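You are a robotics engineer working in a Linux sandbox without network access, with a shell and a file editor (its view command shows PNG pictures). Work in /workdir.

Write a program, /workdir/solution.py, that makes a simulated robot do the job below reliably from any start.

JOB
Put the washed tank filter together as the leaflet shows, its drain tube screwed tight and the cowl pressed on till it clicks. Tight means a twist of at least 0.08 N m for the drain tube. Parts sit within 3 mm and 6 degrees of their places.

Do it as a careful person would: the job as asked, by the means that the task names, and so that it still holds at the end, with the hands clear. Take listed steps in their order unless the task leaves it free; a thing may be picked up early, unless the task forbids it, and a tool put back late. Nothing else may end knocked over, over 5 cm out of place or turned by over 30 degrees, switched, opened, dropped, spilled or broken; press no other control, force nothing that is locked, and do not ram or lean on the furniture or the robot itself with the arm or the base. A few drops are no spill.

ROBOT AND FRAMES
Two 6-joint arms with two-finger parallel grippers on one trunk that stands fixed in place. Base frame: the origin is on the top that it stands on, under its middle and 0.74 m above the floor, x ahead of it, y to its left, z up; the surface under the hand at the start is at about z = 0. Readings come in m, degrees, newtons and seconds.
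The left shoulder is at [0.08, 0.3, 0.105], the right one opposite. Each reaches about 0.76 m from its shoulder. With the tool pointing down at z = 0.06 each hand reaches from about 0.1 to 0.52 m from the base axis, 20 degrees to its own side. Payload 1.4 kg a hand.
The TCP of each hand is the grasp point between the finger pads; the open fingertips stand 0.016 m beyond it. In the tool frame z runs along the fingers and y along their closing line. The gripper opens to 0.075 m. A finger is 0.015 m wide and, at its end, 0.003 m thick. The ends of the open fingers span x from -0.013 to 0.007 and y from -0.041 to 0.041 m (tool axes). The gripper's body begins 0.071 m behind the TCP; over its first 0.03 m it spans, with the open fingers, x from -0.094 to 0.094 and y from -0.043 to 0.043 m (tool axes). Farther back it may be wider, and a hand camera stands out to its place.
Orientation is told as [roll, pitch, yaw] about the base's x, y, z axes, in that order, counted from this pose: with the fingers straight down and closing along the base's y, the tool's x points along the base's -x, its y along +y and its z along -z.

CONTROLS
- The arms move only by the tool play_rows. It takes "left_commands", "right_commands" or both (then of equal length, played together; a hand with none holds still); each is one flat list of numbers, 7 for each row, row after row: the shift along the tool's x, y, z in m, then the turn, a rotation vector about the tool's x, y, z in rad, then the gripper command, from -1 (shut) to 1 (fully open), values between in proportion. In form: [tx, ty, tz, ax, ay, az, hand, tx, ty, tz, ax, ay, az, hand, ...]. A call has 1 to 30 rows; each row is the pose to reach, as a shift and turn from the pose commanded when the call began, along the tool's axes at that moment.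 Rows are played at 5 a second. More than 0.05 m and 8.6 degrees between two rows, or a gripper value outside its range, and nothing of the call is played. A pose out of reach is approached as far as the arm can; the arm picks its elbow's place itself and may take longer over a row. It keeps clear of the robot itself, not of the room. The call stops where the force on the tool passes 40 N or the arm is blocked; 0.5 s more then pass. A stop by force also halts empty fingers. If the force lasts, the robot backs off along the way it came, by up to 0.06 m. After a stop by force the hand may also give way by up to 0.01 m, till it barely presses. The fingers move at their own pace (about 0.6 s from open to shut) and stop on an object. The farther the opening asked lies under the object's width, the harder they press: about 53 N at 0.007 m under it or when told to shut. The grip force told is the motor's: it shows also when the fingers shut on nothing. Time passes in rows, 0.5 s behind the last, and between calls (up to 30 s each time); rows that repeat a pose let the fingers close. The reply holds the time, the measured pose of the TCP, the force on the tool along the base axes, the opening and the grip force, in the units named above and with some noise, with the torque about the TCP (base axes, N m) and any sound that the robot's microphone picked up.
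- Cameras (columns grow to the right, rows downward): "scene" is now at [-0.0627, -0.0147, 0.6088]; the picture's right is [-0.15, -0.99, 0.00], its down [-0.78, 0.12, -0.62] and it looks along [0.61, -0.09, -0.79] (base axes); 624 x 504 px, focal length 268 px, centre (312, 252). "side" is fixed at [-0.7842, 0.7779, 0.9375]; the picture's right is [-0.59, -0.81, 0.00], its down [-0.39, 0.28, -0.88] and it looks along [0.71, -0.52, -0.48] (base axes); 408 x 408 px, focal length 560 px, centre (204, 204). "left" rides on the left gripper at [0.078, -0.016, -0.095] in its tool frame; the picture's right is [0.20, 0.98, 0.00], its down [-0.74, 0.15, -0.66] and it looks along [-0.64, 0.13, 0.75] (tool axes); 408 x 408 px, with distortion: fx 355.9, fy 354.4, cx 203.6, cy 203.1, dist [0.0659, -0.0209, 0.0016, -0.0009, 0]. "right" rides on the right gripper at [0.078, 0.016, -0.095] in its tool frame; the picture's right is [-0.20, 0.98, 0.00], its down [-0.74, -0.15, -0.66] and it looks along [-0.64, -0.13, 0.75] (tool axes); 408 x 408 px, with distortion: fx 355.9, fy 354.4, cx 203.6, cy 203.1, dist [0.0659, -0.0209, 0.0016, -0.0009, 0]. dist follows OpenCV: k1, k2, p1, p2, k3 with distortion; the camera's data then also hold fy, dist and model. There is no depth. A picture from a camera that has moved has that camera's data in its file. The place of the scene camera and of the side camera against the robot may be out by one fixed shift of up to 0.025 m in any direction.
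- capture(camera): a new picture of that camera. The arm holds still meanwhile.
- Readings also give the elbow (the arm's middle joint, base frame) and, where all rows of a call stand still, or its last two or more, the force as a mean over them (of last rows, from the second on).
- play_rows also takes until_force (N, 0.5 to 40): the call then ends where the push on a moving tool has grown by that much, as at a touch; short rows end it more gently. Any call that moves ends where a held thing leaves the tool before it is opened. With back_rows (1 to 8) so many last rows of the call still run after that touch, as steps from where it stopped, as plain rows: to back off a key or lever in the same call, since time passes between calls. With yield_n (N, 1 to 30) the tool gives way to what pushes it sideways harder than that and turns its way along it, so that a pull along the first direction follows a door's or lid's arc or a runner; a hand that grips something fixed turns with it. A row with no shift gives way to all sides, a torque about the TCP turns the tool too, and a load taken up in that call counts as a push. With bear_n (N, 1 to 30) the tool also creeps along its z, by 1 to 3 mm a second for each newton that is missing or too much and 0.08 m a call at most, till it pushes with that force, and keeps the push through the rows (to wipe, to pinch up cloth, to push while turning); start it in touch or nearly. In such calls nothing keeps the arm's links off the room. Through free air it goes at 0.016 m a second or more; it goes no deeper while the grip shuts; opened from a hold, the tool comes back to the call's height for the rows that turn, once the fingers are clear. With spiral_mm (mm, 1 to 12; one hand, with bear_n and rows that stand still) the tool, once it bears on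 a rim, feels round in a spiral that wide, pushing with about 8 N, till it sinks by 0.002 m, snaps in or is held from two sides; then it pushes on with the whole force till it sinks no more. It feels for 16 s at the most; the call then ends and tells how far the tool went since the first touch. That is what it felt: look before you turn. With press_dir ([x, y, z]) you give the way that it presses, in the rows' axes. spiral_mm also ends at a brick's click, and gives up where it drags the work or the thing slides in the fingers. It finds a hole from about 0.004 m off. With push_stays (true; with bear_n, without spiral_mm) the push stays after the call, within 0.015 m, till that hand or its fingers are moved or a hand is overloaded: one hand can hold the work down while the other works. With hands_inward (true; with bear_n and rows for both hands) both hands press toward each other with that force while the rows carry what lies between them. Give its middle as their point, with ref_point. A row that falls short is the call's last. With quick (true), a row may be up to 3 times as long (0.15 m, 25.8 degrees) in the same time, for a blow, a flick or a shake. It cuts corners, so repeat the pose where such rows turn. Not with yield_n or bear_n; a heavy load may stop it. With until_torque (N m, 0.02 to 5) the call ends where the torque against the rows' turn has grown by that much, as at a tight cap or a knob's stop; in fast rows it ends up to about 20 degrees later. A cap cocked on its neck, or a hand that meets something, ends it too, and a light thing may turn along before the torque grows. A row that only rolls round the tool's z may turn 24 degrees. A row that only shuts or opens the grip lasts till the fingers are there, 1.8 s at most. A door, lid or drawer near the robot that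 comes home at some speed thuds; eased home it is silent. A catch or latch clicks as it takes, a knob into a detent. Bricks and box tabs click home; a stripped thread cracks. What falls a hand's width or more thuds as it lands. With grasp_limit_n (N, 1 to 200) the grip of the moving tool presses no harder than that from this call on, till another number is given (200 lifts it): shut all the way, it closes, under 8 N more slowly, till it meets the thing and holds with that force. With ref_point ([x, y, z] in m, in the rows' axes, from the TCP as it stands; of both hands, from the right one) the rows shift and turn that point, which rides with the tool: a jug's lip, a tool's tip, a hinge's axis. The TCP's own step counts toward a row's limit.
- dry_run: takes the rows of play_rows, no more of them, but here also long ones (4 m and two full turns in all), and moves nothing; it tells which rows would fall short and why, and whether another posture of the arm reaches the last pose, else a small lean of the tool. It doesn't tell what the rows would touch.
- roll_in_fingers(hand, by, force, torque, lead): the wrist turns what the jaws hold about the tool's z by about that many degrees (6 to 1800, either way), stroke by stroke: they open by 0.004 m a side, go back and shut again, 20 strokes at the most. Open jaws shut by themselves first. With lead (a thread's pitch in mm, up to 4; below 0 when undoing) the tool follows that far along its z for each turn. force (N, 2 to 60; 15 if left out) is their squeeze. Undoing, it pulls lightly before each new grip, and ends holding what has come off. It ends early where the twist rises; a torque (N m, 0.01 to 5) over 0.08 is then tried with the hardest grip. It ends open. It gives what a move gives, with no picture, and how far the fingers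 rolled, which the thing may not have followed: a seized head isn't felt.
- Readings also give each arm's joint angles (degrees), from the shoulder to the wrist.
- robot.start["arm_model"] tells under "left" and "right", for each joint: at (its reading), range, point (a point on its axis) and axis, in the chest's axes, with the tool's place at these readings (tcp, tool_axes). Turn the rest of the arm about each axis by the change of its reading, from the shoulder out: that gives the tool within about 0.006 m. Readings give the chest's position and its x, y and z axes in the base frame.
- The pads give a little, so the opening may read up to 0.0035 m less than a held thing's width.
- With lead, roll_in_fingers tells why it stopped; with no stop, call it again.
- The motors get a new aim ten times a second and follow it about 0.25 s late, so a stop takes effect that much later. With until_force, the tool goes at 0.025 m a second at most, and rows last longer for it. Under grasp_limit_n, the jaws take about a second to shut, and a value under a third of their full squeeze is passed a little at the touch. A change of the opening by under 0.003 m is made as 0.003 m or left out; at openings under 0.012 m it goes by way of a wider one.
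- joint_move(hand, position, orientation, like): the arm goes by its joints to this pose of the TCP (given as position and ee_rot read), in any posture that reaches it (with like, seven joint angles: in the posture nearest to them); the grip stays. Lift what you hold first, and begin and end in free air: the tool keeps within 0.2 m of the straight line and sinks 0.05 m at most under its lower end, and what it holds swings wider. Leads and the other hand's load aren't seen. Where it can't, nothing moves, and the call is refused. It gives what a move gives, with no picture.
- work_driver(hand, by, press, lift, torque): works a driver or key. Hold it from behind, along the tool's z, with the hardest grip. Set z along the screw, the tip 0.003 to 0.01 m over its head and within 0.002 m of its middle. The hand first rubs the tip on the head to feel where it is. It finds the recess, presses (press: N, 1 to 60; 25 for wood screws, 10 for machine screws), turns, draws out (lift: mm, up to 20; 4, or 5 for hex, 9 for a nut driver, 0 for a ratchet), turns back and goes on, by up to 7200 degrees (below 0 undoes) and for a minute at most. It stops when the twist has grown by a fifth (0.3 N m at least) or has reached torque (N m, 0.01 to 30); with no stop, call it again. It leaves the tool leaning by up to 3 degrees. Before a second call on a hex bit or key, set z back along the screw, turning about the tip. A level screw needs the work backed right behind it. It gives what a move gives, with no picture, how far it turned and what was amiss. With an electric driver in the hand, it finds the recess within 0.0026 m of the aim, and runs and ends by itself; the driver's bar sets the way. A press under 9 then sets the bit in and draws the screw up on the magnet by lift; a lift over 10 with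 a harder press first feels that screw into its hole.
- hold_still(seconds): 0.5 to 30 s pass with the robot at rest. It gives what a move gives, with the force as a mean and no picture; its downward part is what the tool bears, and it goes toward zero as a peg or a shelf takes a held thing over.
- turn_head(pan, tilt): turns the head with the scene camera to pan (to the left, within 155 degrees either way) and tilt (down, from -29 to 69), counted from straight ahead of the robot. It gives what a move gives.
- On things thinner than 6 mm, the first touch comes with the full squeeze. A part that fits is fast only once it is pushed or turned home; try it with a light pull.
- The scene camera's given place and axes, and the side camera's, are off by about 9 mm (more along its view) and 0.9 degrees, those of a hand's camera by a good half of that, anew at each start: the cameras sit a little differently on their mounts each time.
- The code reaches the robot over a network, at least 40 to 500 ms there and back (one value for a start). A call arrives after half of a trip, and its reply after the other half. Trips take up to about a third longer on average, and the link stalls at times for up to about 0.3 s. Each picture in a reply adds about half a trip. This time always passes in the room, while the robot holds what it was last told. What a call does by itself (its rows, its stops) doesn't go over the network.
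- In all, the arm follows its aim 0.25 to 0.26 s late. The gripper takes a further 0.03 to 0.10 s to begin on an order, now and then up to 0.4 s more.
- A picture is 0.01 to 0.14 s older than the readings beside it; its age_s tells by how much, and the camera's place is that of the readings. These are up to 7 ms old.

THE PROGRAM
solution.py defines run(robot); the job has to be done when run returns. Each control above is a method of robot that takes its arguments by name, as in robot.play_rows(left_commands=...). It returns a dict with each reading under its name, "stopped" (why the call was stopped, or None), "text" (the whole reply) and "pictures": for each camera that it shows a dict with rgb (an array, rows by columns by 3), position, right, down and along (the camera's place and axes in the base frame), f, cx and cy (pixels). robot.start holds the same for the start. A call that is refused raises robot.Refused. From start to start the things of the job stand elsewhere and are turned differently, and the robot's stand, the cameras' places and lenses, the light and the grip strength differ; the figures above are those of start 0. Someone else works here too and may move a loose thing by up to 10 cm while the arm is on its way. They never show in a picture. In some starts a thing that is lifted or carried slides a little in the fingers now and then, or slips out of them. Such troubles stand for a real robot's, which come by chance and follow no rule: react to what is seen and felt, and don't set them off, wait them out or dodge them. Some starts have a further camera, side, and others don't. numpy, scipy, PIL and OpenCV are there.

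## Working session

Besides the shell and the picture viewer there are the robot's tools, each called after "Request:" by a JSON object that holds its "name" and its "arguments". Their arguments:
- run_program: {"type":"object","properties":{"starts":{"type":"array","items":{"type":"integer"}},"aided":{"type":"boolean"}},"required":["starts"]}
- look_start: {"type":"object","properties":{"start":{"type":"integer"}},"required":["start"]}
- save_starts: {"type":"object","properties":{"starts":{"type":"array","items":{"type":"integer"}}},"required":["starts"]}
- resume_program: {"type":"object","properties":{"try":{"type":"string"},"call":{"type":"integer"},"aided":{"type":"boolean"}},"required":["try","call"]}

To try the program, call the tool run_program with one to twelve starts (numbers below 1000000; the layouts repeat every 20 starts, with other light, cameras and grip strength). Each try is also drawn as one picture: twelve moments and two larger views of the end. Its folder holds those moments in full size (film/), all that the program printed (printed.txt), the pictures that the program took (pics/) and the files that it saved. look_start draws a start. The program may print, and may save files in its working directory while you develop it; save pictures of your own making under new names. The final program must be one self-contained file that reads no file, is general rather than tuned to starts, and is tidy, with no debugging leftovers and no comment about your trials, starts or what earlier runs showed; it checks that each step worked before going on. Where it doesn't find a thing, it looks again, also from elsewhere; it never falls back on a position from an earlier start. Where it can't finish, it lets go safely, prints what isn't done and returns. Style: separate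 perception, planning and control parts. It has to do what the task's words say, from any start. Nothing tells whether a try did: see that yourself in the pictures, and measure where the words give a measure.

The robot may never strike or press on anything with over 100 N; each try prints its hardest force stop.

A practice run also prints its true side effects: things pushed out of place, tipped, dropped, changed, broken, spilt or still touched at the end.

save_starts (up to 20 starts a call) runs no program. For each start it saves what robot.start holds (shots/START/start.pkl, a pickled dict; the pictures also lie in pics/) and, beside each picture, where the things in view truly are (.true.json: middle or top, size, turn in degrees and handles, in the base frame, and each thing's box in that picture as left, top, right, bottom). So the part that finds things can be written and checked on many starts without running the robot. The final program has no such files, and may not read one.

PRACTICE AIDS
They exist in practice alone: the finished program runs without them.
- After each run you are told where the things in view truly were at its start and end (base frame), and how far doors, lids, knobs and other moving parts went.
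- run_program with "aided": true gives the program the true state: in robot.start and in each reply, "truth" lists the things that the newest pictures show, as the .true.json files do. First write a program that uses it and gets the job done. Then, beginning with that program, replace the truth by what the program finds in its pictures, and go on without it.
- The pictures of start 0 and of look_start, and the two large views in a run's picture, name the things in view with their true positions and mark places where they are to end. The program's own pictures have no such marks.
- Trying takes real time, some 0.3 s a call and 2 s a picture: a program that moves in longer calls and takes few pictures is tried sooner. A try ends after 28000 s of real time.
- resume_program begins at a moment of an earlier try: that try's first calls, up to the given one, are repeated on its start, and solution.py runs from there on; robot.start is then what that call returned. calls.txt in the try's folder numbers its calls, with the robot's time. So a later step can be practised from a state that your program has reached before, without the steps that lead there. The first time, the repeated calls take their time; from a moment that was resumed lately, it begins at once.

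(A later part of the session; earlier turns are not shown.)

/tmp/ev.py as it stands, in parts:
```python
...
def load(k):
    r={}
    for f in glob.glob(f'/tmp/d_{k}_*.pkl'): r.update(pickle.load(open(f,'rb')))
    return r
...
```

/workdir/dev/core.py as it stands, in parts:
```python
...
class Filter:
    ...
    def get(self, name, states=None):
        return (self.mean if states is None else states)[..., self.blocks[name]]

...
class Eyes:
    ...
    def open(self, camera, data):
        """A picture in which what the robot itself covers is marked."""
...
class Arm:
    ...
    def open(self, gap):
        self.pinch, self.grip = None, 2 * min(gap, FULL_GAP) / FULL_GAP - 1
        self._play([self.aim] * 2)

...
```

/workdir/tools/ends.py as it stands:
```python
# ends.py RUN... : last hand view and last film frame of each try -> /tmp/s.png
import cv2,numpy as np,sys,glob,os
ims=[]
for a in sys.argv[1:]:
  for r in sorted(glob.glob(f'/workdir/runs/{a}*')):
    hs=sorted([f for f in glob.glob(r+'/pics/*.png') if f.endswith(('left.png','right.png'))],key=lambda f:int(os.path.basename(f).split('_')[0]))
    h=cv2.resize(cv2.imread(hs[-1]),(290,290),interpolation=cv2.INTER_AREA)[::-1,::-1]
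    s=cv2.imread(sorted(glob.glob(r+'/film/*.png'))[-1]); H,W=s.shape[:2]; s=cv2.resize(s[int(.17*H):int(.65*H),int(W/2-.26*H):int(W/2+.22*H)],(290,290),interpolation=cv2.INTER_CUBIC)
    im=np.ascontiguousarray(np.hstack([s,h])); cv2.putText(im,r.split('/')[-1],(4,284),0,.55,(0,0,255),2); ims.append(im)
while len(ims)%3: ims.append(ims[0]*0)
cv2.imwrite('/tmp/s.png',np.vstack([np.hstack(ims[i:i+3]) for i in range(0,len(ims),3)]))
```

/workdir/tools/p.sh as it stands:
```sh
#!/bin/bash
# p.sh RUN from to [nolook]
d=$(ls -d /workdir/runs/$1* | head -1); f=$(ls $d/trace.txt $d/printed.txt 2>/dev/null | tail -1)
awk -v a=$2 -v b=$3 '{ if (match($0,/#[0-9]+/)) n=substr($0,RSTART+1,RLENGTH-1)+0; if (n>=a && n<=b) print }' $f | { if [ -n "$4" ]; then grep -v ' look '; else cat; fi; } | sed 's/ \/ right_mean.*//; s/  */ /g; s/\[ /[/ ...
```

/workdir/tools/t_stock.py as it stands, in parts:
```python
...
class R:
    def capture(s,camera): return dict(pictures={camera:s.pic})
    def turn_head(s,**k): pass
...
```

```bash
cd /workdir && python tools/offers.py 036 037 038 039 040 041 | tail -12; cat tools/offers.py; sed -n 150,260p dev/hooks.py
```

```text
('basket', 'lying', 0) 1
('basket', 'upright', 0) 1 1 1 1 1 1 1 1 1 1 1 1 1 1 1 1 1 1 1 1 1 1 1 1 1 1 1 1 1 1 1 1 1 1 1 1 1 1 1 1 1 1 1 1 1 1 1 1 1 1 1 1 1 1 1 1 1 1 1 1 1 1 1 1 1 1 1 1 1
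('cowl', 'upright', 0) 1 1 1 1 1 1 1 1 1 1 2 1 1 1 1 1 1 1 1 1 1 1 1 1 1 1 1 1 1 1 1 1 2 1 1 1 1 1 1 1 1 1 1 1 1 1 1 1 1 1 1 2 1 1 1 1 1 1 1 1 1 1 1 1 1 1 1 1 1 1
('mesh', 'upright', 0) 1 1 1 1 0 1 1 1 1 1 1 1 1 1 1 1 1 1 1 1 1 1 1 1 1 1 1 1 1 1 1 1 2 1 1 1 2 1 0 1 1 1 1 1 1 1 1 1 1 1 1 1 1 1 1 1 1 1 1 1 1 1 1 1 1 1 1 1 1 1 1 1
('seal', 'upright', 0) 1 1 1 1 1 1 1 1 1 1 1 1 1 1 1 1 1 1 1 1 1 1 1 1 1 1 1 1 1 1 1 1 1 1 1 1 1 1 1 1 1 1 1 1 1 1 1 1 1 1 1 1 1 1 1 1 1 1 1 1 1 1 1 1 1 1 1 1 1 1 1
('tube', 'lying', 0) 1 1 1 1 1 1 0 0 0 0 1 1 1 0 0 1 1 1 1 1 1 1 1 1 1 1 1 2 1 1 1 2 1 1 1 2 1 1 1 1 2 1 1 1 1 3 1 1 1 1 2 1
('tube', 'lying', 1) 1 1 1 1 6 1 1 1 1 0 1 2 1 1 6 2 1 1 1 3 1 1 1 1 1 1 1 1 6 3 1 1 1 1 3 1 1 1 1 0 1 1 3 1 1 4
('tube', 'upright', 0) 1 1 1 1 1 1 1 1 1 1 1 1 1 1 1 1 1 1 1 1 1 1 1 1 1 1 1 1 1 1 1 1 1 1 1 1 1
('tube', 'upright', 1) 1 1 1 1 1 1 1 1 1 1 1 1 1 1 1 1 1 1 1 1 1 3 1 1 1 3 1 1 2 1 1 2 1 1 1 1 1
# offers.py RUN...  how many offers each opening took, by part and tilt of the hold
import re,glob,sys,collections
c=collections.defaultdict(list)
for r in sys.argv[1:]:
    for d in sorted(glob.glob(f'/workdir/runs/{r}_*')):
        tilt=None; cur=None
        for l in open(d+'/trace.txt'):
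            m=re.match(r'GRASP (\w+) (\w+) (\w+)',l)
            if m: kind=m[1],m[2]; k=0
            if l.startswith('=='):
                if ' put ' in l: k=0
                cur=None
                if ' enter ' in l: cur=c[kind+(k,)]; cur.append(0); k+=1
            elif cur is not None and ' settle(' in l: cur[-1]+=.5
for k,v in sorted(c.items()): print(k,' '.join('%g'%x for x in v))
            print('  #%d %s %s(%d)%s' % (LOG['n'], h, name, LOG['n'] - n0, '' if out is None else ' -> %s' % out), 'at', self.tool[:3, 3] * 1e3, '' if g is None else 'miss %s' % (difference(self.tool, g) * np.r_[[1e3] * 3, [1 / DEG] * 3]),
                  'F', r[h + '_ft_force'], 'Tz', r[h + '_wrist_torque'][2], 'gap %.1f' % (self.gap * 1e3), r[h + '_grip_force'])
        return out


for _n in ('travel', 'move', 'settle', 'open', 'grasp', 'press', 'swing'): _trace(_n)
_plan_next_move, _plan_strokes, _plan_tamping = plan_next_move, plan_strokes, plan_tamping


def plan_next_move(world, name, *a, **k):
    t = time.process_time(); g, seat = _plan_next_move(world, name, *a, **k); T = world.frame(name) @ g.tool
    print('GRASP', name, stance_of(world.frame(name)), g.hand, 'cost %.1f' % g.cost, 'tilt %.0f' % (np.arccos(-g.tool[2, 2]) / DEG), 'h %.0f' % (apply(g.tool, [0, 0, FINGERTIP])[2] * 1e3), 'q', (world.arms[g.hand].solve(T)[0] / DEG).round(),
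          'home' if seat.mouths else 'REST ' + fmt(seat.frame), '%.1fs' % (time.process_time() - t))
    return g, seat


def plan_strokes(world):
    h, tool, angle = _plan_strokes(world)
    print('STROKES', h, 'tilt %.0f' % (np.arccos(-tool[2, 2]) / DEG), 'angle %.0f' % (angle / DEG), 'q', (world.arms[h].solve(level(world, 'sump', 0) @ tool)[0] / DEG).round())
    return h, tool, angle


def plan_tamping(world, across):
    h, tool = _plan_tamping(world, across)
    print('TAMP', h, 'tilt %.0f' % (np.arccos(-tool[2, 2]) / DEG), 'q', (world.arms[h].solve(level(world, 'sump', 0) @ tool)[0] / DEG).round())
    return h, tool


def _announce(cls, name, save=False):
    @_wrap(cls, name)
    def _(orig, self, *a, **k):
        print('== #%d %s %s  (%.0fs)' % (LOG['n'], name, a[0] if a and isinstance(a[0], str) else '', time.time() - LOG['t0']))
        if save: checkpoint(LOG['job'], name)
        out = orig(self, *a, **k)
        if out is not None: print('== #%d %s -> %s' % (LOG['n'], name, out))
        return out


for _n in ('fit', 'recover', 'tamp_seal', 'screw_tube', 'put'): _announce(Job, _n, True)
for _n in ('nip', 'leave', 'enter'): _announce(Job, _n)
_announce(Scout, 'locate')


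def checkpoint(job, tag=''):
    arms = {h: {k: v for k, v in vars(a).items() if k not in ('robot', 'world', 'kinematics', 'reply')} for h, a in job.arms.items()}
    rest = {k: v for k, v in vars(job).items() if isinstance(v, (set, list, int, float, str, bool, np.bool_))}
    pickle.dump((freeze(job.world), arms, rest, job.scout.oriented), open('ck%03d.pkl' % LOG['n'], 'wb'))


def resume(robot, run, n):
    import glob
    w, arms, rest, oriented = pickle.load(open(glob.glob('/workdir/runs/%s*/ck%03d.pkl' % (run, n))[0], 'rb'))
    job = Job.__new__(Job); spy = Spy(robot); job.world = thaw(w); vars(job).update(rest); LOG['n'] = n; LOG['job'] = job
    job.troubles = (StepFailed, robot.Refused); LOG['calls'] = [None] * n
    if 'left_position' in robot.start: job.world.read(robot.start)
    job.arms = {h: Arm(spy, job.world, h) for h in HANDS}
    for h in HANDS: vars(job.arms[h]).update(arms[h])
    job.scout = Scout(spy, job.world, job.arms); job.scout.oriented = oriented; job.scout.take_stock = lambda: None
    f0 = sorted(glob.glob('/workdir/runs/%s*/v*_scene.jpg' % run))[0]; job.scout.first_overview = Picture('scene', pickle.load(open(f0[:-14] + 'w' + f0[-13:-10] + '.pkl', 'rb'))[2])
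    return job


_run = run


def run(robot):
    import contextlib
    try:
        with open('trace.txt', 'w', buffering=1) as f, contextlib.redirect_stdout(f):
            try: _run(robot)
            finally: print('== end #%d looks %d  %.0fs' % (LOG['n'], LOG['looks'], time.time() - LOG['t0']))
    finally:
        n = 0
        for line in open('trace.txt'):
            m = re.search(r'#(\d+)', line); n = m[1] if m else n
            if re.match(r'Setback|Giving|Not done|The tank|== end|.*nip ->', line): print('#%s' % n, line.strip())
        w = LOG['job'].world
        print(' '.join('%s %s' % (k, np.round(w.local(k)[:3, 3] * 1e3, 1).tolist()) for k in w.carried('sump')))
        pickle.dump({k: v for k, v in LOG.items() if k in ('calls', 'plays')}, open('log.pkl', 'wb'))
```

```bash
cd /workdir && python - <<'E'
import cv2,numpy as np
d='runs/046_start310/pics/'
names=['226_right','227_left','230_right','234_right','235_left','253_right','254_left','306_right','307_left','349_right','350_left','356_right']
ims=[]
for n in names:
    im=cv2.imread(d+n+'.png')[::-1,::-1].copy(); cv2.putText(im,n,(5,20),0,.6,(0,0,255),2); ims.append(im)
cv2.imwrite('/tmp/s.png',np.vstack([np.hstack(ims[i:i+4]) for i in range(0,12,4)]))
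E
```

```text
(no output)
```

View /tmp/s.png

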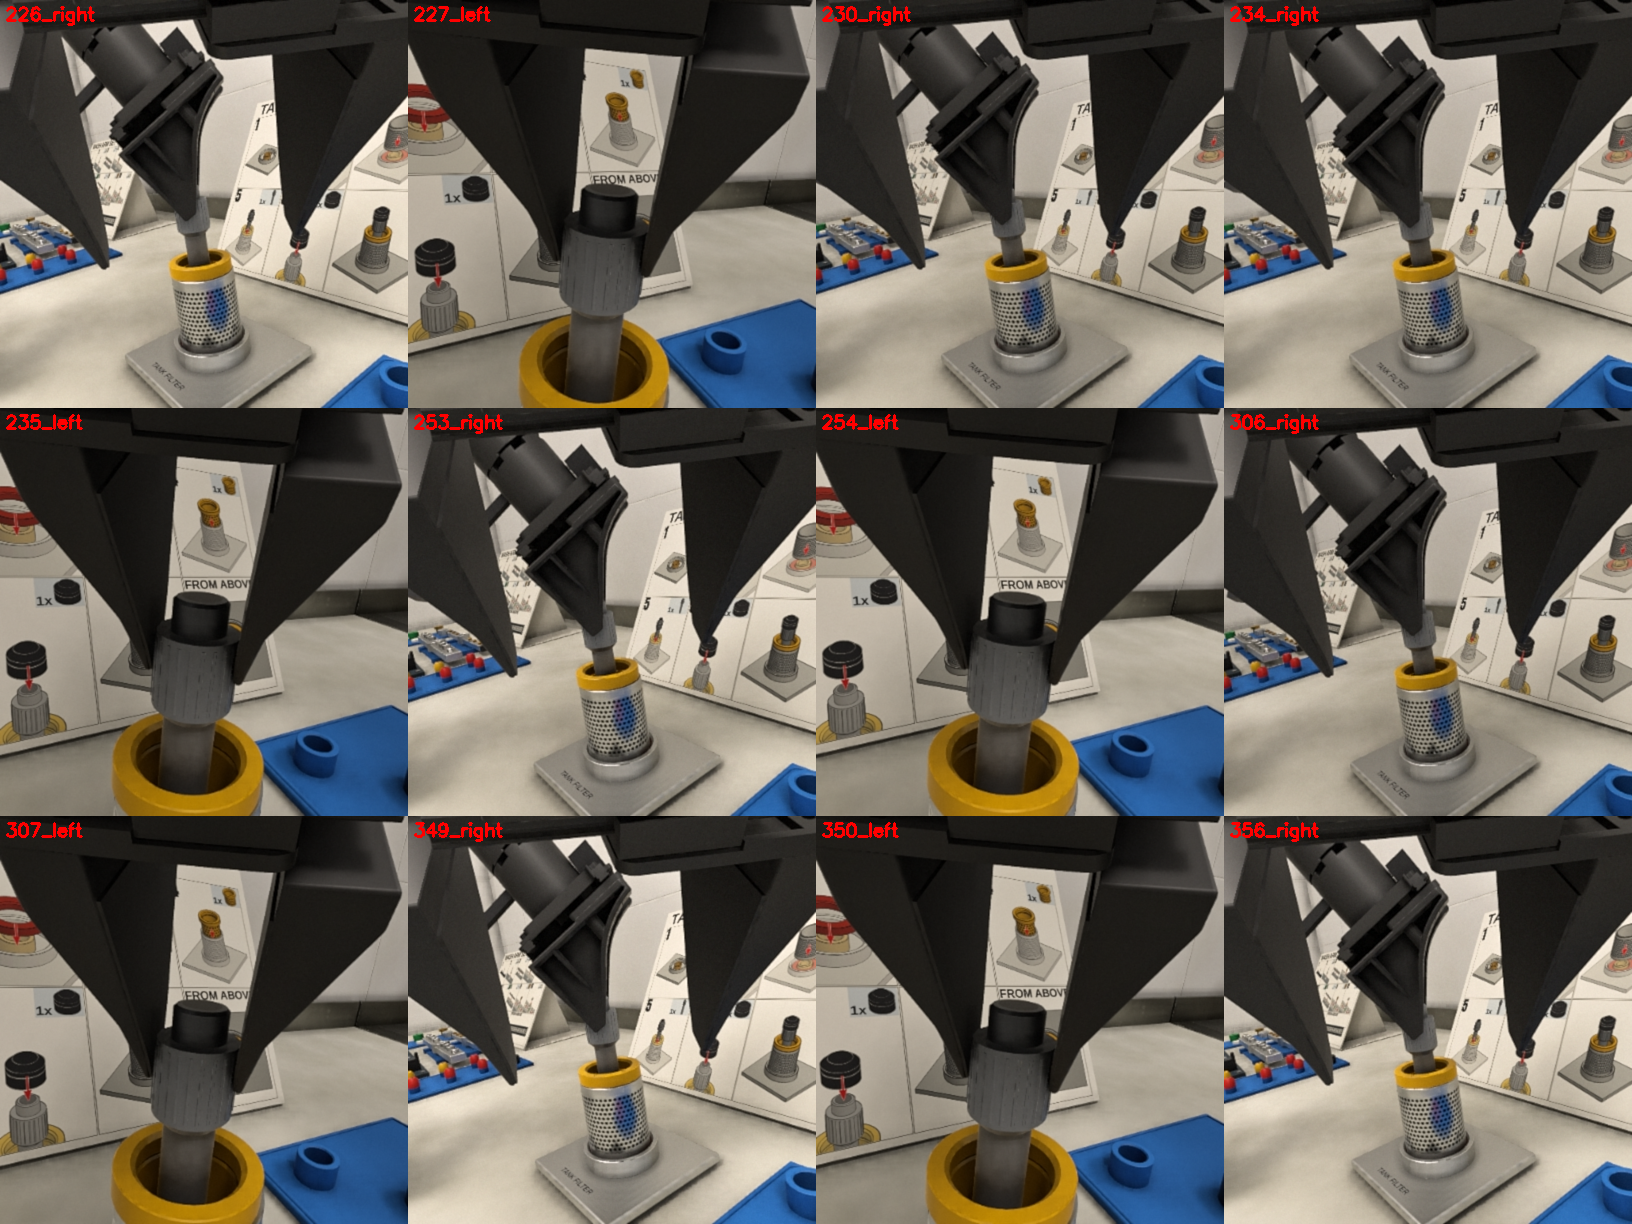

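Request:
{"name": "run_program", "arguments": {"starts": [312,313,314,315,316,317,318,319,321,327,332,333]}}

```text
start 312: the program ran to its end; ended at 635 s after 375 calls; force stops 0; side effects: none; picture: runs/047_start312/film.png
truly, at the start (base frame, m): 
truly, at the end (base frame, m): 
Setback: the part slipped out of the fingers
The tube is down and bears a twist of 0.35 N m.
The tank filter is together.

start 313: the program ran to its end; ended at 622 s after 322 calls; force stops 0; side effects: none; picture: runs/047_start313/film.png
truly, at the start (base frame, m): 
truly, at the end (base frame, m): 
The tube is down and bears a twist of 0.22 N m.
The tank filter is together.

start 314: the program ran to its end; ended at 562 s after 313 calls; force stops 0; side effects: none; picture: runs/047_start314/film.png
truly, at the start (base frame, m): sump seal middle [0.223, 0.073, 0.013], turned 88.0 degrees; mesh filter middle [0.318, -0.048, 0.043], turned 103.0 degrees; crumb basket middle [0.219, -0.029, 0.034], turned 88.0 degrees; drain tube middle [0.333, 0.081, 0.077], turned 88.0 degrees; tube cowl middle [0.273, 0.026, 0.021], turned 88.0 degrees; filter sump middle [0.275, 0.23, 0.014], turned -90.0 degrees; leaflet middle [0.565, 0.177, 0.133], turned -91.0 degrees; blue filter board middle [0.273, 0.021, 0.014], turned -92.0 degrees; white drip tray middle [0.2, -0.564, 0.006], turned -90.0 degrees; flush cap middle [0.338, 0.7, 0.017], turned 90.0 degrees; wash jet middle [0.276, 0.7, 0.023], turned 90.0 degrees
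truly, at the end (base frame, m): 
The tube is down and bears a twist of 0.43 N m.
The tank filter is together.

start 315: the program ran to its end; ended at 574 s after 376 calls; force stops 0; side effects: none; picture: runs/047_start315/film.png
truly, at the start (base frame, m): 
truly, at the end (base frame, m): 
Setback: the seal is not where it was
The tube is down and bears a twist of 0.26 N m.
The tank filter is together.

start 316: the program ran to its end; ended at 554 s after 339 calls; force stops 0; side effects: none; picture: runs/047_start316/film.png
truly, at the start (base frame, m): 
truly, at the end (base frame, m): 
The tube is down and bears a twist of 0.17 N m.
The tank filter is together.

start 317: the program ran to its end; ended at 590 s after 315 calls; force stops 0; side effects: none; picture: runs/047_start317/film.png
truly, at the start (base frame, m): 
truly, at the end (base frame, m): 
The tube is down and bears a twist of 0.36 N m.
The tank filter is together.

start 318: the program ran to its end; ended at 554 s after 330 calls; force stops 0; side effects: none; picture: runs/047_start318/film.png
truly, at the start (base frame, m): sump seal middle [0.273, -0.03, 0.013], turned 90.0 degrees; mesh filter middle [0.375, -0.132, 0.043], turned 90.0 degrees; crumb basket middle [0.273, -0.132, 0.034], turned 90.0 degrees; drain tube middle [0.345, -0.018, 0.021], turned -50.0 degrees; tube cowl middle [0.325, -0.075, 0.021], turned 90.0 degrees; filter sump middle [0.325, 0.13, 0.014], turned -90.0 degrees; blue filter board middle [0.325, -0.08, 0.014], turned -90.0 degrees; leaflet middle [0.603, 0.115, 0.133], turned -94.0 degrees; flush cap middle [0.388, 0.6, 0.017], turned 90.0 degrees; wash jet middle [0.326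, 0.6, 0.023], turned 90.0 degrees; wash jet middle [0.264, 0.6, 0.023], turned 90.0 degrees; blue jet board middle [0.295, 0.63, 0.01], turned -90.0 degrees; wash jet middle [0.202, 0.6, 0.023], turned 90.0 degrees; flush cap middle [0.388, 0.66, 0.017], turned 90.0 degrees; wash jet middle [0.326, 0.66, 0.023], turned 90.0 degrees; drive jet middle [0.264, 0.66, 0.023], turned 90.0 degrees
truly, at the end (base frame, m): 
The tube is down and bears a twist of 0.19 N m.
The tank filter is together.

start 319: the program ran to its end; ended at 875 s after 480 calls; force stops 0; side effects: none; picture: runs/047_start319/film.png
truly, at the start (base frame, m): 
truly, at the end (base frame, m): 
Setback: the basket is not where it was
Setback: the tube doesn't go into its opening
The tube is down and bears a twist of 0.17 N m.
The tank filter is together.

start 321: the program ran to its end; ended at 664 s after 390 calls; force stops 0; side effects: none; picture: runs/047_start321/film.png
truly, at the start (base frame, m): 
truly, at the end (base frame, m): 
Setback: the part slipped out of the fingers
Setback: something holds the right hand back
The tube is down and bears a twist of 0.34 N m.
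The tank filter is together.

start 327: the program ran to its end; ended at 657 s after 355 calls; force stops 0; side effects: none; picture: runs/047_start327/film.png
truly, at the start (base frame, m): 
truly, at the end (base frame, m): 
Setback: the part slipped out of the fingers
Setback: the part slipped out of the fingers
The tube is down and bears a twist of 0.25 N m.
The tank filter is together.

start 332: the program ran to its end; ended at 569 s after 330 calls; force stops 0; side effects: none; picture: runs/047_start332/film.png
truly, at the start (base frame, m): 
truly, at the end (base frame, m): 
The tube is down and bears a twist of 0.31 N m.
The tank filter is together.

start 333: the program ran to its end; ended at 545 s after 335 calls; force stops 0; side effects: none; picture: runs/047_start333/film.png
truly, at the start (base frame, m): 
truly, at the end (base frame, m): 
The tube is down and bears a twist of 0.23 N m.
The tank filter is together.
```

```bash
cd /workdir && python tools/ends.py 047
```

```text
(no output)
```

View /tmp/s.png

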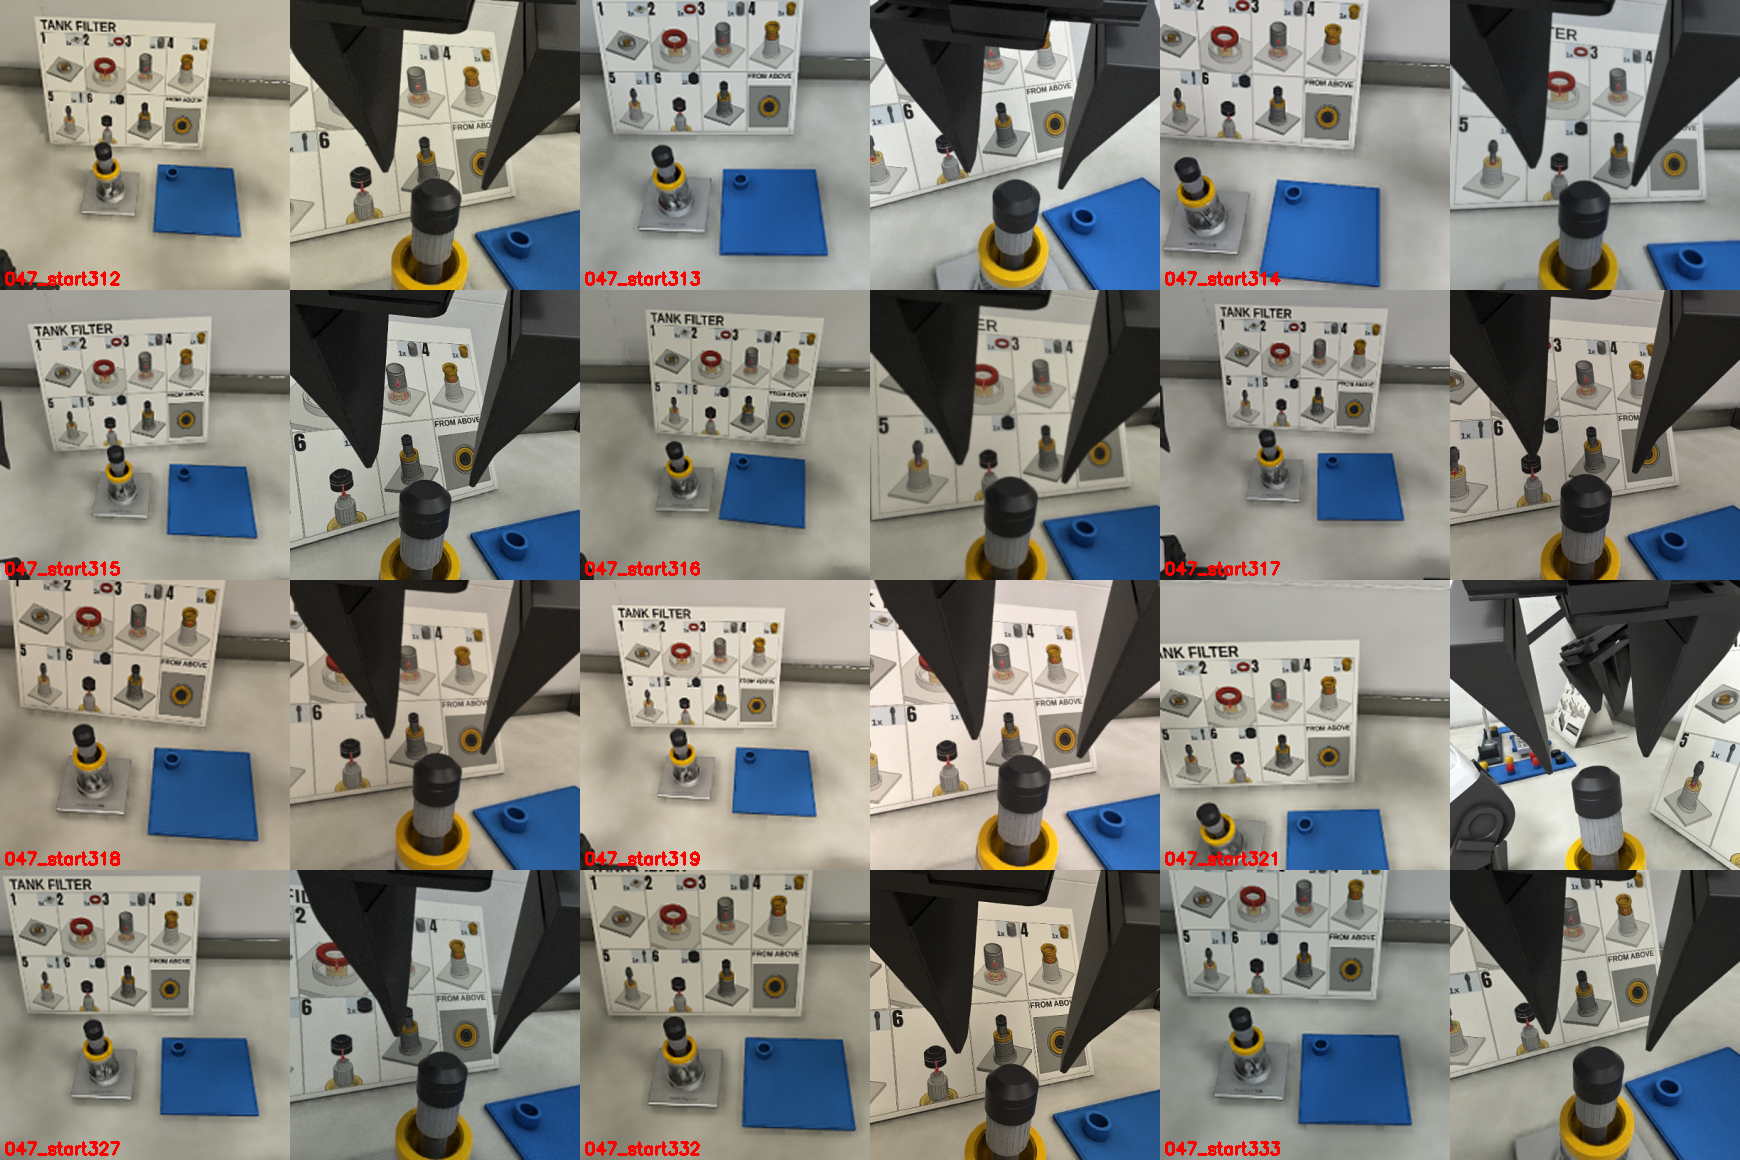

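```bash
cd /workdir && W=200 tools/p.sh 045_start201 170 232 | cut -c1-210 | tail -90
```

```text
 #174 right open(1) at [146.14 89.35 135.48] F [-0.5, -2.7, -1.2] Tz 0.0 gap 47.0 0.1
 #175 right travel(1) at [156.63 48.71 83.89] miss [1.77 1.1 0.15 0.15 0.31 -0.12] F [0.8, -2.6, -2.2] Tz 0.02 gap 47.0 0.1
 #176 look right corr [-1.33 -0.56 -1.04]: board q0.79 n121 s3 | sump q0.61 n151 s1 | tube q0.66 n146 s6 | mesh q0.86 n18 s1
 mesh on sump [-1.19 -0.16 22.51] axis [0.21 0.58] 
 #177 right move(1) at [165.37 54.47 47.95] miss [0.16 -0.63 1.78 -0.25 -0.32 0.18] F [-0.1, 6.4, 0.8] Tz -0.01 gap 47.0 0.1
 #178 look right corr [2.07 -0.77 -0.42]: board q0.76 n181 s7 | tube q0.73 n201 s9 | sump q0.61 n143 s2 | mesh q0.82 n16 s1
 mesh on sump [-1.3 -0.44 22.75] axis [0.18 0.53] 
 #179 right move(1) at [168.16 56.73 34.49] miss [-0.78 -0.68 0.97 0.03 -0.08 0.33] F [1.0, 1.1, -0.8] Tz 0.05 gap 47.0 0.2
 #180 right settle(1) at [168.25 57.07 34.42] miss [-0.68 -0.34 0.9 -0.15 0.06 -0.06] F [0.4, 8.2, 2.7] Tz -0.08 gap 47.0 0.0
 #181 look right corr [0.31 -0.67 -0.53]: board q0.80 n168 s2 | tube q0.80 n228 s1 | sump q0.56 n137 s0
 #182 right grasp(1) at [169.07 57.22 32.9] F [0.1, 0.8, 2.1] Tz -0.02 gap 28.9 32.3
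 #183 look right corr [0.04 0.45 -0.]: board q0.83 n167 s1 | tube q0.87 n151 s1 | sump q0.50 n113 s1
 tube on sump [37.73 -220.62 18.81] axis [-0.42 0.9 0.05] in hand [110.81 -0.09 8.76] axis [-1. 0. 0.]
 #184 right move(1) at [169.75 57.9 66.4] miss [0.65 0.23 -1.5 -0.01 0.09 -0.09] F [0.0, 1.6, -0.8] Tz -0.01 gap 28.9 32.5
 #185 look right corr [-0.64 0.39 -0.55]: board q0.83 n127 s6 | tube q0.87 n151 s0 | sump q0.54 n109 s1 | mesh q0.69 n14 s2
 mesh on sump [-1.11 -0.12 22.56] axis [0.13 0.5] 
 tube on sump [37.53 -220.14 51.8] axis [-0.42 0.91 0.05] in hand [110.83 -0.03 8.61] axis [-1. 0. 0.]
== #185 put tube (441s)
 #187 right travel(2) at [178.73 174.24 232.78] miss [0.9 2.28 -2.96 -0.56 0.07 -0.33] F [-0.9, -1.7, -1.1] Tz -0.02 gap 28.9 32.4
 #188 look scene corr None: board q0.95 n91 s0 | basket q0.82 n71 s0 | sump q0.52 n139 s0 | cowl q0.78 n64 s0 | mesh q0.47 n34 s0
 #189 look right corr [-0. -0. 0.]: tube q0.86 n151 s0
 tube on sump [-0.18 2.94 122.06] axis [-0.04 0.19] in hand [110.75 -0.13 9.31] axis [-1. 0. -0.]
== #189 enter tube (450s)
 #190 right move(1) at [178.12 171.31 170.91] miss [0.68 0.58 0.19 -0.16 0.25 0.08] F [-0.4, -0.3, -1.7] Tz 0.02 gap 28.9 32.7
 #191 look right corr [-0. -0. 0.]: tube q0.81 n150 s0
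 tube on sump [-1.35 0.27 60.28] axis [0.22 0.13] in hand [110.65 -0.15 9.5] axis [-1. 0. -0.]
 #192 right settle(1) at [177.51 170.61 168.53] miss [0.06 -0. 0.41 0.05 -0.17 0.06] F [-0.6, 0.7, 0.0] Tz 0.0 gap 28.9 32.1
 #193 look right corr [-0. -0. 0.]: tube q0.79 n148 s0
 tube on sump [-1.17 -0.01 57.99] axis [-0.18 -0.06] in hand [110.6 -0.16 9.59] axis [-1. 0. -0.]
 #193 right settle(0) at [177.51 170.61 168.53] miss [0.07 0.06 0.45 0.06 -0.18 0.05] F [-0.6, 0.7, 0.0] Tz 0.0 gap 28.9 32.1
 #194 right move(1) at [177.58 170.61 156.76] miss [0.15 0.06 0.18 0.27 0.01 -0.16] F [0.6, 0.9, -2.4] Tz 0.0 gap 28.9 31.7
 #195 look right corr [-0.91 1.11 -0.34]: basket q0.77 n114 s7 | tube q0.77 n124 s0 | mesh q0.95 n36 s3
 basket on sump [-1.43 0.99 52.11] axis [0.26 -0.01] 
 mesh on sump [-1.15 0.24 21.7] axis [0.37 0.9] 
 tube on sump [-1.6 1.12 45.93] axis [-0.57 -0.26] in hand [110.58 -0.12 9.86] axis [-1. 0. -0.01]
== #195 enter tube (459s)
 #196 right move(1) at [177.87 170.97 145.74] miss [-1.14 1.17 2.18 0.6 0.07 0.05] F [0.9, 0.4, -0.5] Tz 0.03 gap 28.9 32.1
 #197 look right corr [0.72 0.09 -0.4]: basket q0.84 n146 s3 | tube q0.71 n100 s0 | mesh q0.84 n70 s7
 basket on sump [-1.29 0.92 52.07] axis [0.19 0.04] 
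 mesh on sump [-1.16 0.7 21.73] axis [0.34 0.59] 
 tube on sump [-0.56 0.83 34.97] axis [-0.15 -0.46] in hand [110.48 -0.11 9.96] axis [-1. 0. -0.01]
 #200 right settle(3) at [179.57 169.29 142.29] miss [0.48 -0.51 1.34 0.11 0.04 -0.13] F [-0.5, 1.4, -0.9] Tz -0.05 gap 28.9 32.4
 #201 look right corr [-0.92 2.6 -0.28]: basket!(0.36) q0.82 n151 s2 | tube q0.67 n92 s0 | mesh q0.86 n76 s4
 basket on sump [-1.04 0.54 52.29] axis [-0.18 -0.95] 
 mesh on sump [-1.12 0.92 21.83] axis [0.3 0.32] 
 tube on sump [-0.82 0.55 31.57] axis [0. 0.16] in hand [110.45 -0.1 10.01] axis [-1. 0. -0.]
 #203 right settle(2) at [178.61 169.22 140.73] miss [-0.47 -0.5 -0.19 0.01 -0.18 0.06] F [-0.1, 0.2, -1.2] Tz 0.0 gap 28.9 32.0
 #204 right move(1) at [179.54 170.3 138.39] miss [0.47 0.57 7.47 1.4 -0.29 0.04] F [-0.1, 1.3, -2.3] Tz 0.02 gap 28.9 32.2
 #205 look right corr [-0.87 -0.57 -0.81]: basket q0.85 n145 s9 | tube q0.64 n84 s0 | mesh q0.84 n83 s1
 basket on sump [-0.94 0.67 52.26] axis [-0.06 -0.65] 
 mesh on sump [-1.11 0.98 21.82] axis [0.3 0.32] 
 tube on sump [-0.24 0.83 27.22] axis [-0.29 -1.18] in hand [110.64 -0.23 9.56] axis [-1. 0. -0.]
 #206 right move(1) at [177.59 169.55 143.88] miss [-1.48 -0.33 0.29 0.34 0.02 0.11] F [1.5, 1.5, -5.5] Tz 0.04 gap 28.9 32.7
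 #207 look right corr [1.09 0.37 -1.66]: basket!(0.54) q0.78 n155 s3 | tube q0.69 n94 s0 | mesh!(0.69) q0.87 n74 s3
 basket on sump [-1.23 -0.68 51.96] axis [0.04 -2.38] 
 mesh on sump [-1.17 1.34 21.88] axis [0.13 -2.09] 
 tube on sump [-0.82 -1.11 31.68] axis [0.02 -0.06] in hand [110.59 -0.01 9.67] axis [-1. 0. -0.]
 #208 right settle(1) at [179.1 169.9 142.] miss [0.02 0.06 0.95 0.07 0.03 -0.04] F [0.0, -2.6, 1.5] Tz 0.02 gap 28.9 32.0
 #209 look right corr [-0.07 0.1 0.1]: basket q0.80 n145 s4 | tube q0.69 n94 s0 | mesh q0.87 n74 s2
 basket on sump [-1.12 -0.64 51.75] axis [0.12 -2.29] 
 mesh on sump [-1.01 1.49 21.74] axis [0.15 -2.08] 
 tube on sump [-0.71 -0.94 31.57] axis [0.15 -0.1] in hand [110.58 0.04 9.69] axis [-1. -0. -0.]
 #216 right settle(7) at [179.26 170.26 141.05] miss [0.18 0.43 0.02 -0.01 -0.04 0.05] F [-0.2, -0.2, -0.2] Tz 0.01 gap 28.9 31.4
 #217 right move(1) at [179.68 169.33 137.74] miss [0.6 -0.5 6.7 1.12 -0.35 0.03] F [0.0, 1.4, -0.2] Tz -0.04 gap 28.9 32.0
 #218 look right corr [-1.19 -0.04 -0.17]: basket!(0.51) q0.84 n138 s3 | tube q0.66 n84 s0 | mesh!(0.74) q0.85 n83 s2
 basket on sump [-0.96 0.13 52.11] axis [0.34 -0.] 
 mesh on sump [-0.95 1.04 22.04] axis [0.37 0.2] 
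 tube on sump [-0.1 0.19 27.16] axis [-0.47 -1.09] in hand [110.68 -0.43 9.51] axis [-1. 0. -0.]
 #219 right move(1) at [177.67 166.62 141.95] miss [-1.1 -2.01 -1.67 -0.07 0.18 -0.1] F [0.7, 1.1, -1.4] Tz 0.02 gap 28.9 31.7
 #220 find basket st in right span 0.01 -> q0.00 (0.0s)
 #220 look right corr [-0.21 -0.95 -3.42]: basket!(0.16) q0.48 n189 s12 | tube q0.61 n85 s0
 basket on sump [-0.93 0.2 50.72] axis [0.39 -4.47] 
 tube on sump [0.7 2.3 27.75] axis [0.17 0.67] in hand [110.75 -0.54 9.47] axis [-1. 0. -0.]
 #222 right settle(2) at [176.08 159.58 142.26] miss [0.32 0.08 1.08 0.14 -0.06 -0.11] F [0.6, 1.1, 2.4] Tz 0.06 gap 28.9 32.0
 #223 find basket st in right span 0.01 -> q0.00 (0.0s)
 #223 look right corr [-0.35 -0.14 -2.59]: basket!(0.13) q0.43 n189 s6 | tube q0.68 n86 s0
 basket on sump [-1.05 -0.43 51.22] axis [-0.93 -7.07] 
 tube on sump [0.43 3.46 28.96] axis [0.22 0.18] in hand [110.73 -0.43 9.6] axis [-1. 0. -0.]
Setback: something holds the right hand back
== #226 recover (518s)
 #227 right move(1) at [175.82 150.84 228.18] miss [0.93 -2.23 -6.17 -0.46 0.29 0.09] F [-0.3, -2.4, -2.0] Tz 0.04 gap 28.9 32.5
 #229 right travel(2) at [258.66 -343.82 191.69] miss [2.93 -2.14 1.69 0.08 -0.07 0.1] F [1.8, -1.2, 1.3] Tz 0.04 gap 28.9 32.5
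 #230 look scene corr None: basket!(0.35) q0.80 n155 s17 | board q0.96 n173 s0 | sump q0.58 n185 s1 | cowl q0.85 n64 s0 | mesh q0.57 n55 s4
 #231 left travel(1) at [153.75 191.57 155.04] miss [-0.25 0.38 2.82 -0.02 -0.01 0.05] F [-0.8, 2.7, -1.9] Tz -0.04 gap 74.8 0.1
 #232 look left corr [0.26 -0.18 0.04]: basket q0.89 n221 s7 | sump q0.56 n210 s2 | board q0.92 n63 s0 | mesh q0.61 n81 s2
 basket on sump [-0.99 -2.12 52.11] axis [0.1 -0.81] 
 mesh on sump [-0.78 -1.15 22.18] axis [0.66 -0.26] 
 tube on sump [-16.95 -504.32 136.2] axis [0.89 -0.19 0.43] in hand [110.72 -0.42 9.58] axis [-1. 0. -0.]
== #232 fit tube (534s)
== #232 put tube (534s)
```

```bash
cd /workdir; grep -c "holds the" runs/0[34]*/printed.txt | grep -v ":0"
```

```text
runs/030_start84/printed.txt:1
runs/036_start104/printed.txt:1
runs/037_start116/printed.txt:4
runs/037_start119/printed.txt:3
runs/039_start138/printed.txt:1
runs/039_start148/printed.txt:1
runs/040_start148/printed.txt:1
runs/041_start181/printed.txt:1
runs/041_start193/printed.txt:1
runs/045_start201/printed.txt:1
runs/047_start321/printed.txt:1
```

```bash
cd /workdir && cp solution.py /workdir/dev/final_046.py && tail -2 runs/047_start314/calls.txt runs/047_start318/calls.txt 2>/dev/null; for s in 314 318; do tail -n1 runs/047_start$s/calls.txt; python -c "
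import json;d=json.load(open('runs/047_start$s/pics/000_scene.json'));print({k:d[k] for k in d if k in ('position','along')})"; done
cat > solution.py <<'E'
def run(robot):
    for pan, tilt in ((-8.6, 52), (0, 52), (10, 52), (20, 50), (-20, 45), (10, 40), (10, 65)):
        robot.turn_head(pan=pan, tilt=tilt)
        r = robot.capture(camera="scene")
        t = r.get("truth") or []
        print(pan, tilt, len(t))
        if t:
            for x in t: print("  ", x)
            break
E
```

```text
313 561.8 s play_rows
{'position': [-0.0768, 0.0302, 0.5985], 'along': [0.4952, 0.18, -0.8499]}
330 553.4 s play_rows
{'position': [-0.0666, 0.0223, 0.606], 'along': [0.5774, 0.1379, -0.8047]}
```

Request:
{"name": "resume_program", "arguments": {"try": "047_start314", "call": 313, "aided": true}}

```text
start 314: the program ran to its end; ended at 569 s after 8 calls; force stops 0; side effects: none; picture: runs/048_start314/film.png
truly, at the start (base frame, m): sump seal middle [0.223, 0.073, 0.013], turned 88.0 degrees; mesh filter middle [0.318, -0.048, 0.043], turned 103.0 degrees; crumb basket middle [0.219, -0.029, 0.034], turned 88.0 degrees; drain tube middle [0.333, 0.081, 0.077], turned 88.0 degrees; tube cowl middle [0.273, 0.026, 0.021], turned 88.0 degrees; filter sump middle [0.275, 0.23, 0.014], turned -90.0 degrees; leaflet middle [0.565, 0.177, 0.133], turned -91.0 degrees; blue filter board middle [0.273, 0.021, 0.014], turned -92.0 degrees; white drip tray middle [0.2, -0.564, 0.006], turned -90.0 degrees; flush cap middle [0.338, 0.7, 0.017], turned 90.0 degrees; wash jet middle [0.276, 0.7, 0.023], turned 90.0 degrees
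truly, at the end (base frame, m): sump seal middle [0.275, 0.23, 0.017], turned 139.0 degrees; mesh filter middle [0.275, 0.23, 0.057], turned 136.0 degrees; crumb basket middle [0.274, 0.23, 0.078], turned 131.0 degrees; drain tube middle [0.275, 0.23, 0.084], turned 94.0 degrees; tube cowl middle [0.275, 0.23, 0.154], turned 116.0 degrees; amber water glass middle [0.298, -0.484, 0.041], turned 90.0 degrees; filter sump middle [0.275, 0.23, 0.014], turned -90.0 degrees; white drip tray middle [0.2, -0.564, 0.006], turned -90.0 degrees; leaflet middle [0.565, 0.177, 0.133], turned -91.0 degrees; blue filter board middle [0.273, 0.022, 0.014], turned -92.0 degrees; wash jet middle [0.152, 0.7, 0.023], turned 90.0 degrees; flush cap middle [0.338, 0.7, 0.017], turned 90.0 degrees; blue jet board middle [0.245, 0.73, 0.01], turned -90.0 degrees; drive jet middle [0.152, 0.76, 0.023], turned 90.0 degrees
-8.6 52 0
0 52 0
10 52 0
20 50 12
   {'name': 'sump seal', 'centre': [0.275, 0.23, 0.017], 'size': [0.058, 0.058, 0.01], 'yaw': 139.0, 'tilt': 0, 'foot_top_z': [0.012, 0.022]}
   {'name': 'mesh filter', 'centre': [0.275, 0.23, 0.057], 'size': [0.058, 0.058, 0.07], 'yaw': 136.0, 'tilt': 0, 'foot_top_z': [0.022, 0.092]}
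   {'name': 'crumb basket', 'centre': [0.274, 0.23, 0.078], 'size': [0.058, 0.058, 0.051], 'yaw': 131.0, 'tilt': 0, 'foot_top_z': [0.052, 0.103]}
   {'name': 'drain tube', 'centre': [0.275, 0.23, 0.084], 'size': [0.03, 0.03, 0.138], 'yaw': 94.0, 'tilt': 0, 'foot_top_z': [0.015, 0.153]}
   {'name': 'tube cowl', 'centre': [0.275, 0.23, 0.154], 'size': [0.034, 0.034, 0.026], 'yaw': 116.0, 'tilt': 0, 'foot_top_z': [0.141, 0.167]}
   {'name': 'filter sump', 'centre': [0.275, 0.23, 0.014], 'size': [0.13, 0.13, 0.028], 'yaw': -90.0, 'tilt': 0, 'foot_top_z': [0.0, 0.028]}
   {'name': 'leaflet', 'centre': [0.565, 0.177, 0.133], 'size': [0.42, 0.193, 0.265], 'yaw': -91.0, 'tilt': 0, 'foot_top_z': [0.0, 0.265]}
   {'name': 'blue filter board', 'centre': [0.273, 0.022, 0.014], 'size': [0.2, 0.2, 0.028], 'yaw': -92.0, 'tilt': 0, 'foot_top_z': [0.0, 0.028]}
   {'name': 'wash jet', 'centre': [0.152, 0.7, 0.023], 'size': [0.019, 0.019, 0.026], 'yaw': 90.0, 'tilt': 0, 'foot_top_z': [0.01, 0.036]}
   {'name': 'flush cap', 'centre': [0.338, 0.7, 0.017], 'size': [0.028, 0.028, 0.018], 'yaw': 90.0, 'tilt': 0, 'foot_top_z': [0.008, 0.026]}
   {'name': 'blue jet board', 'centre': [0.245, 0.73, 0.01], 'size': [0.125, 0.25, 0.019], 'yaw': -90.0, 'tilt': 0, 'foot_top_z': [0.0, 0.019]}
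   {'name': 'drive jet', 'centre': [0.152, 0.76, 0.023], 'size': [0.019, 0.019, 0.026], 'yaw': 90.0, 'tilt': 0, 'foot_top_z': [0.01, 0.036]}
```

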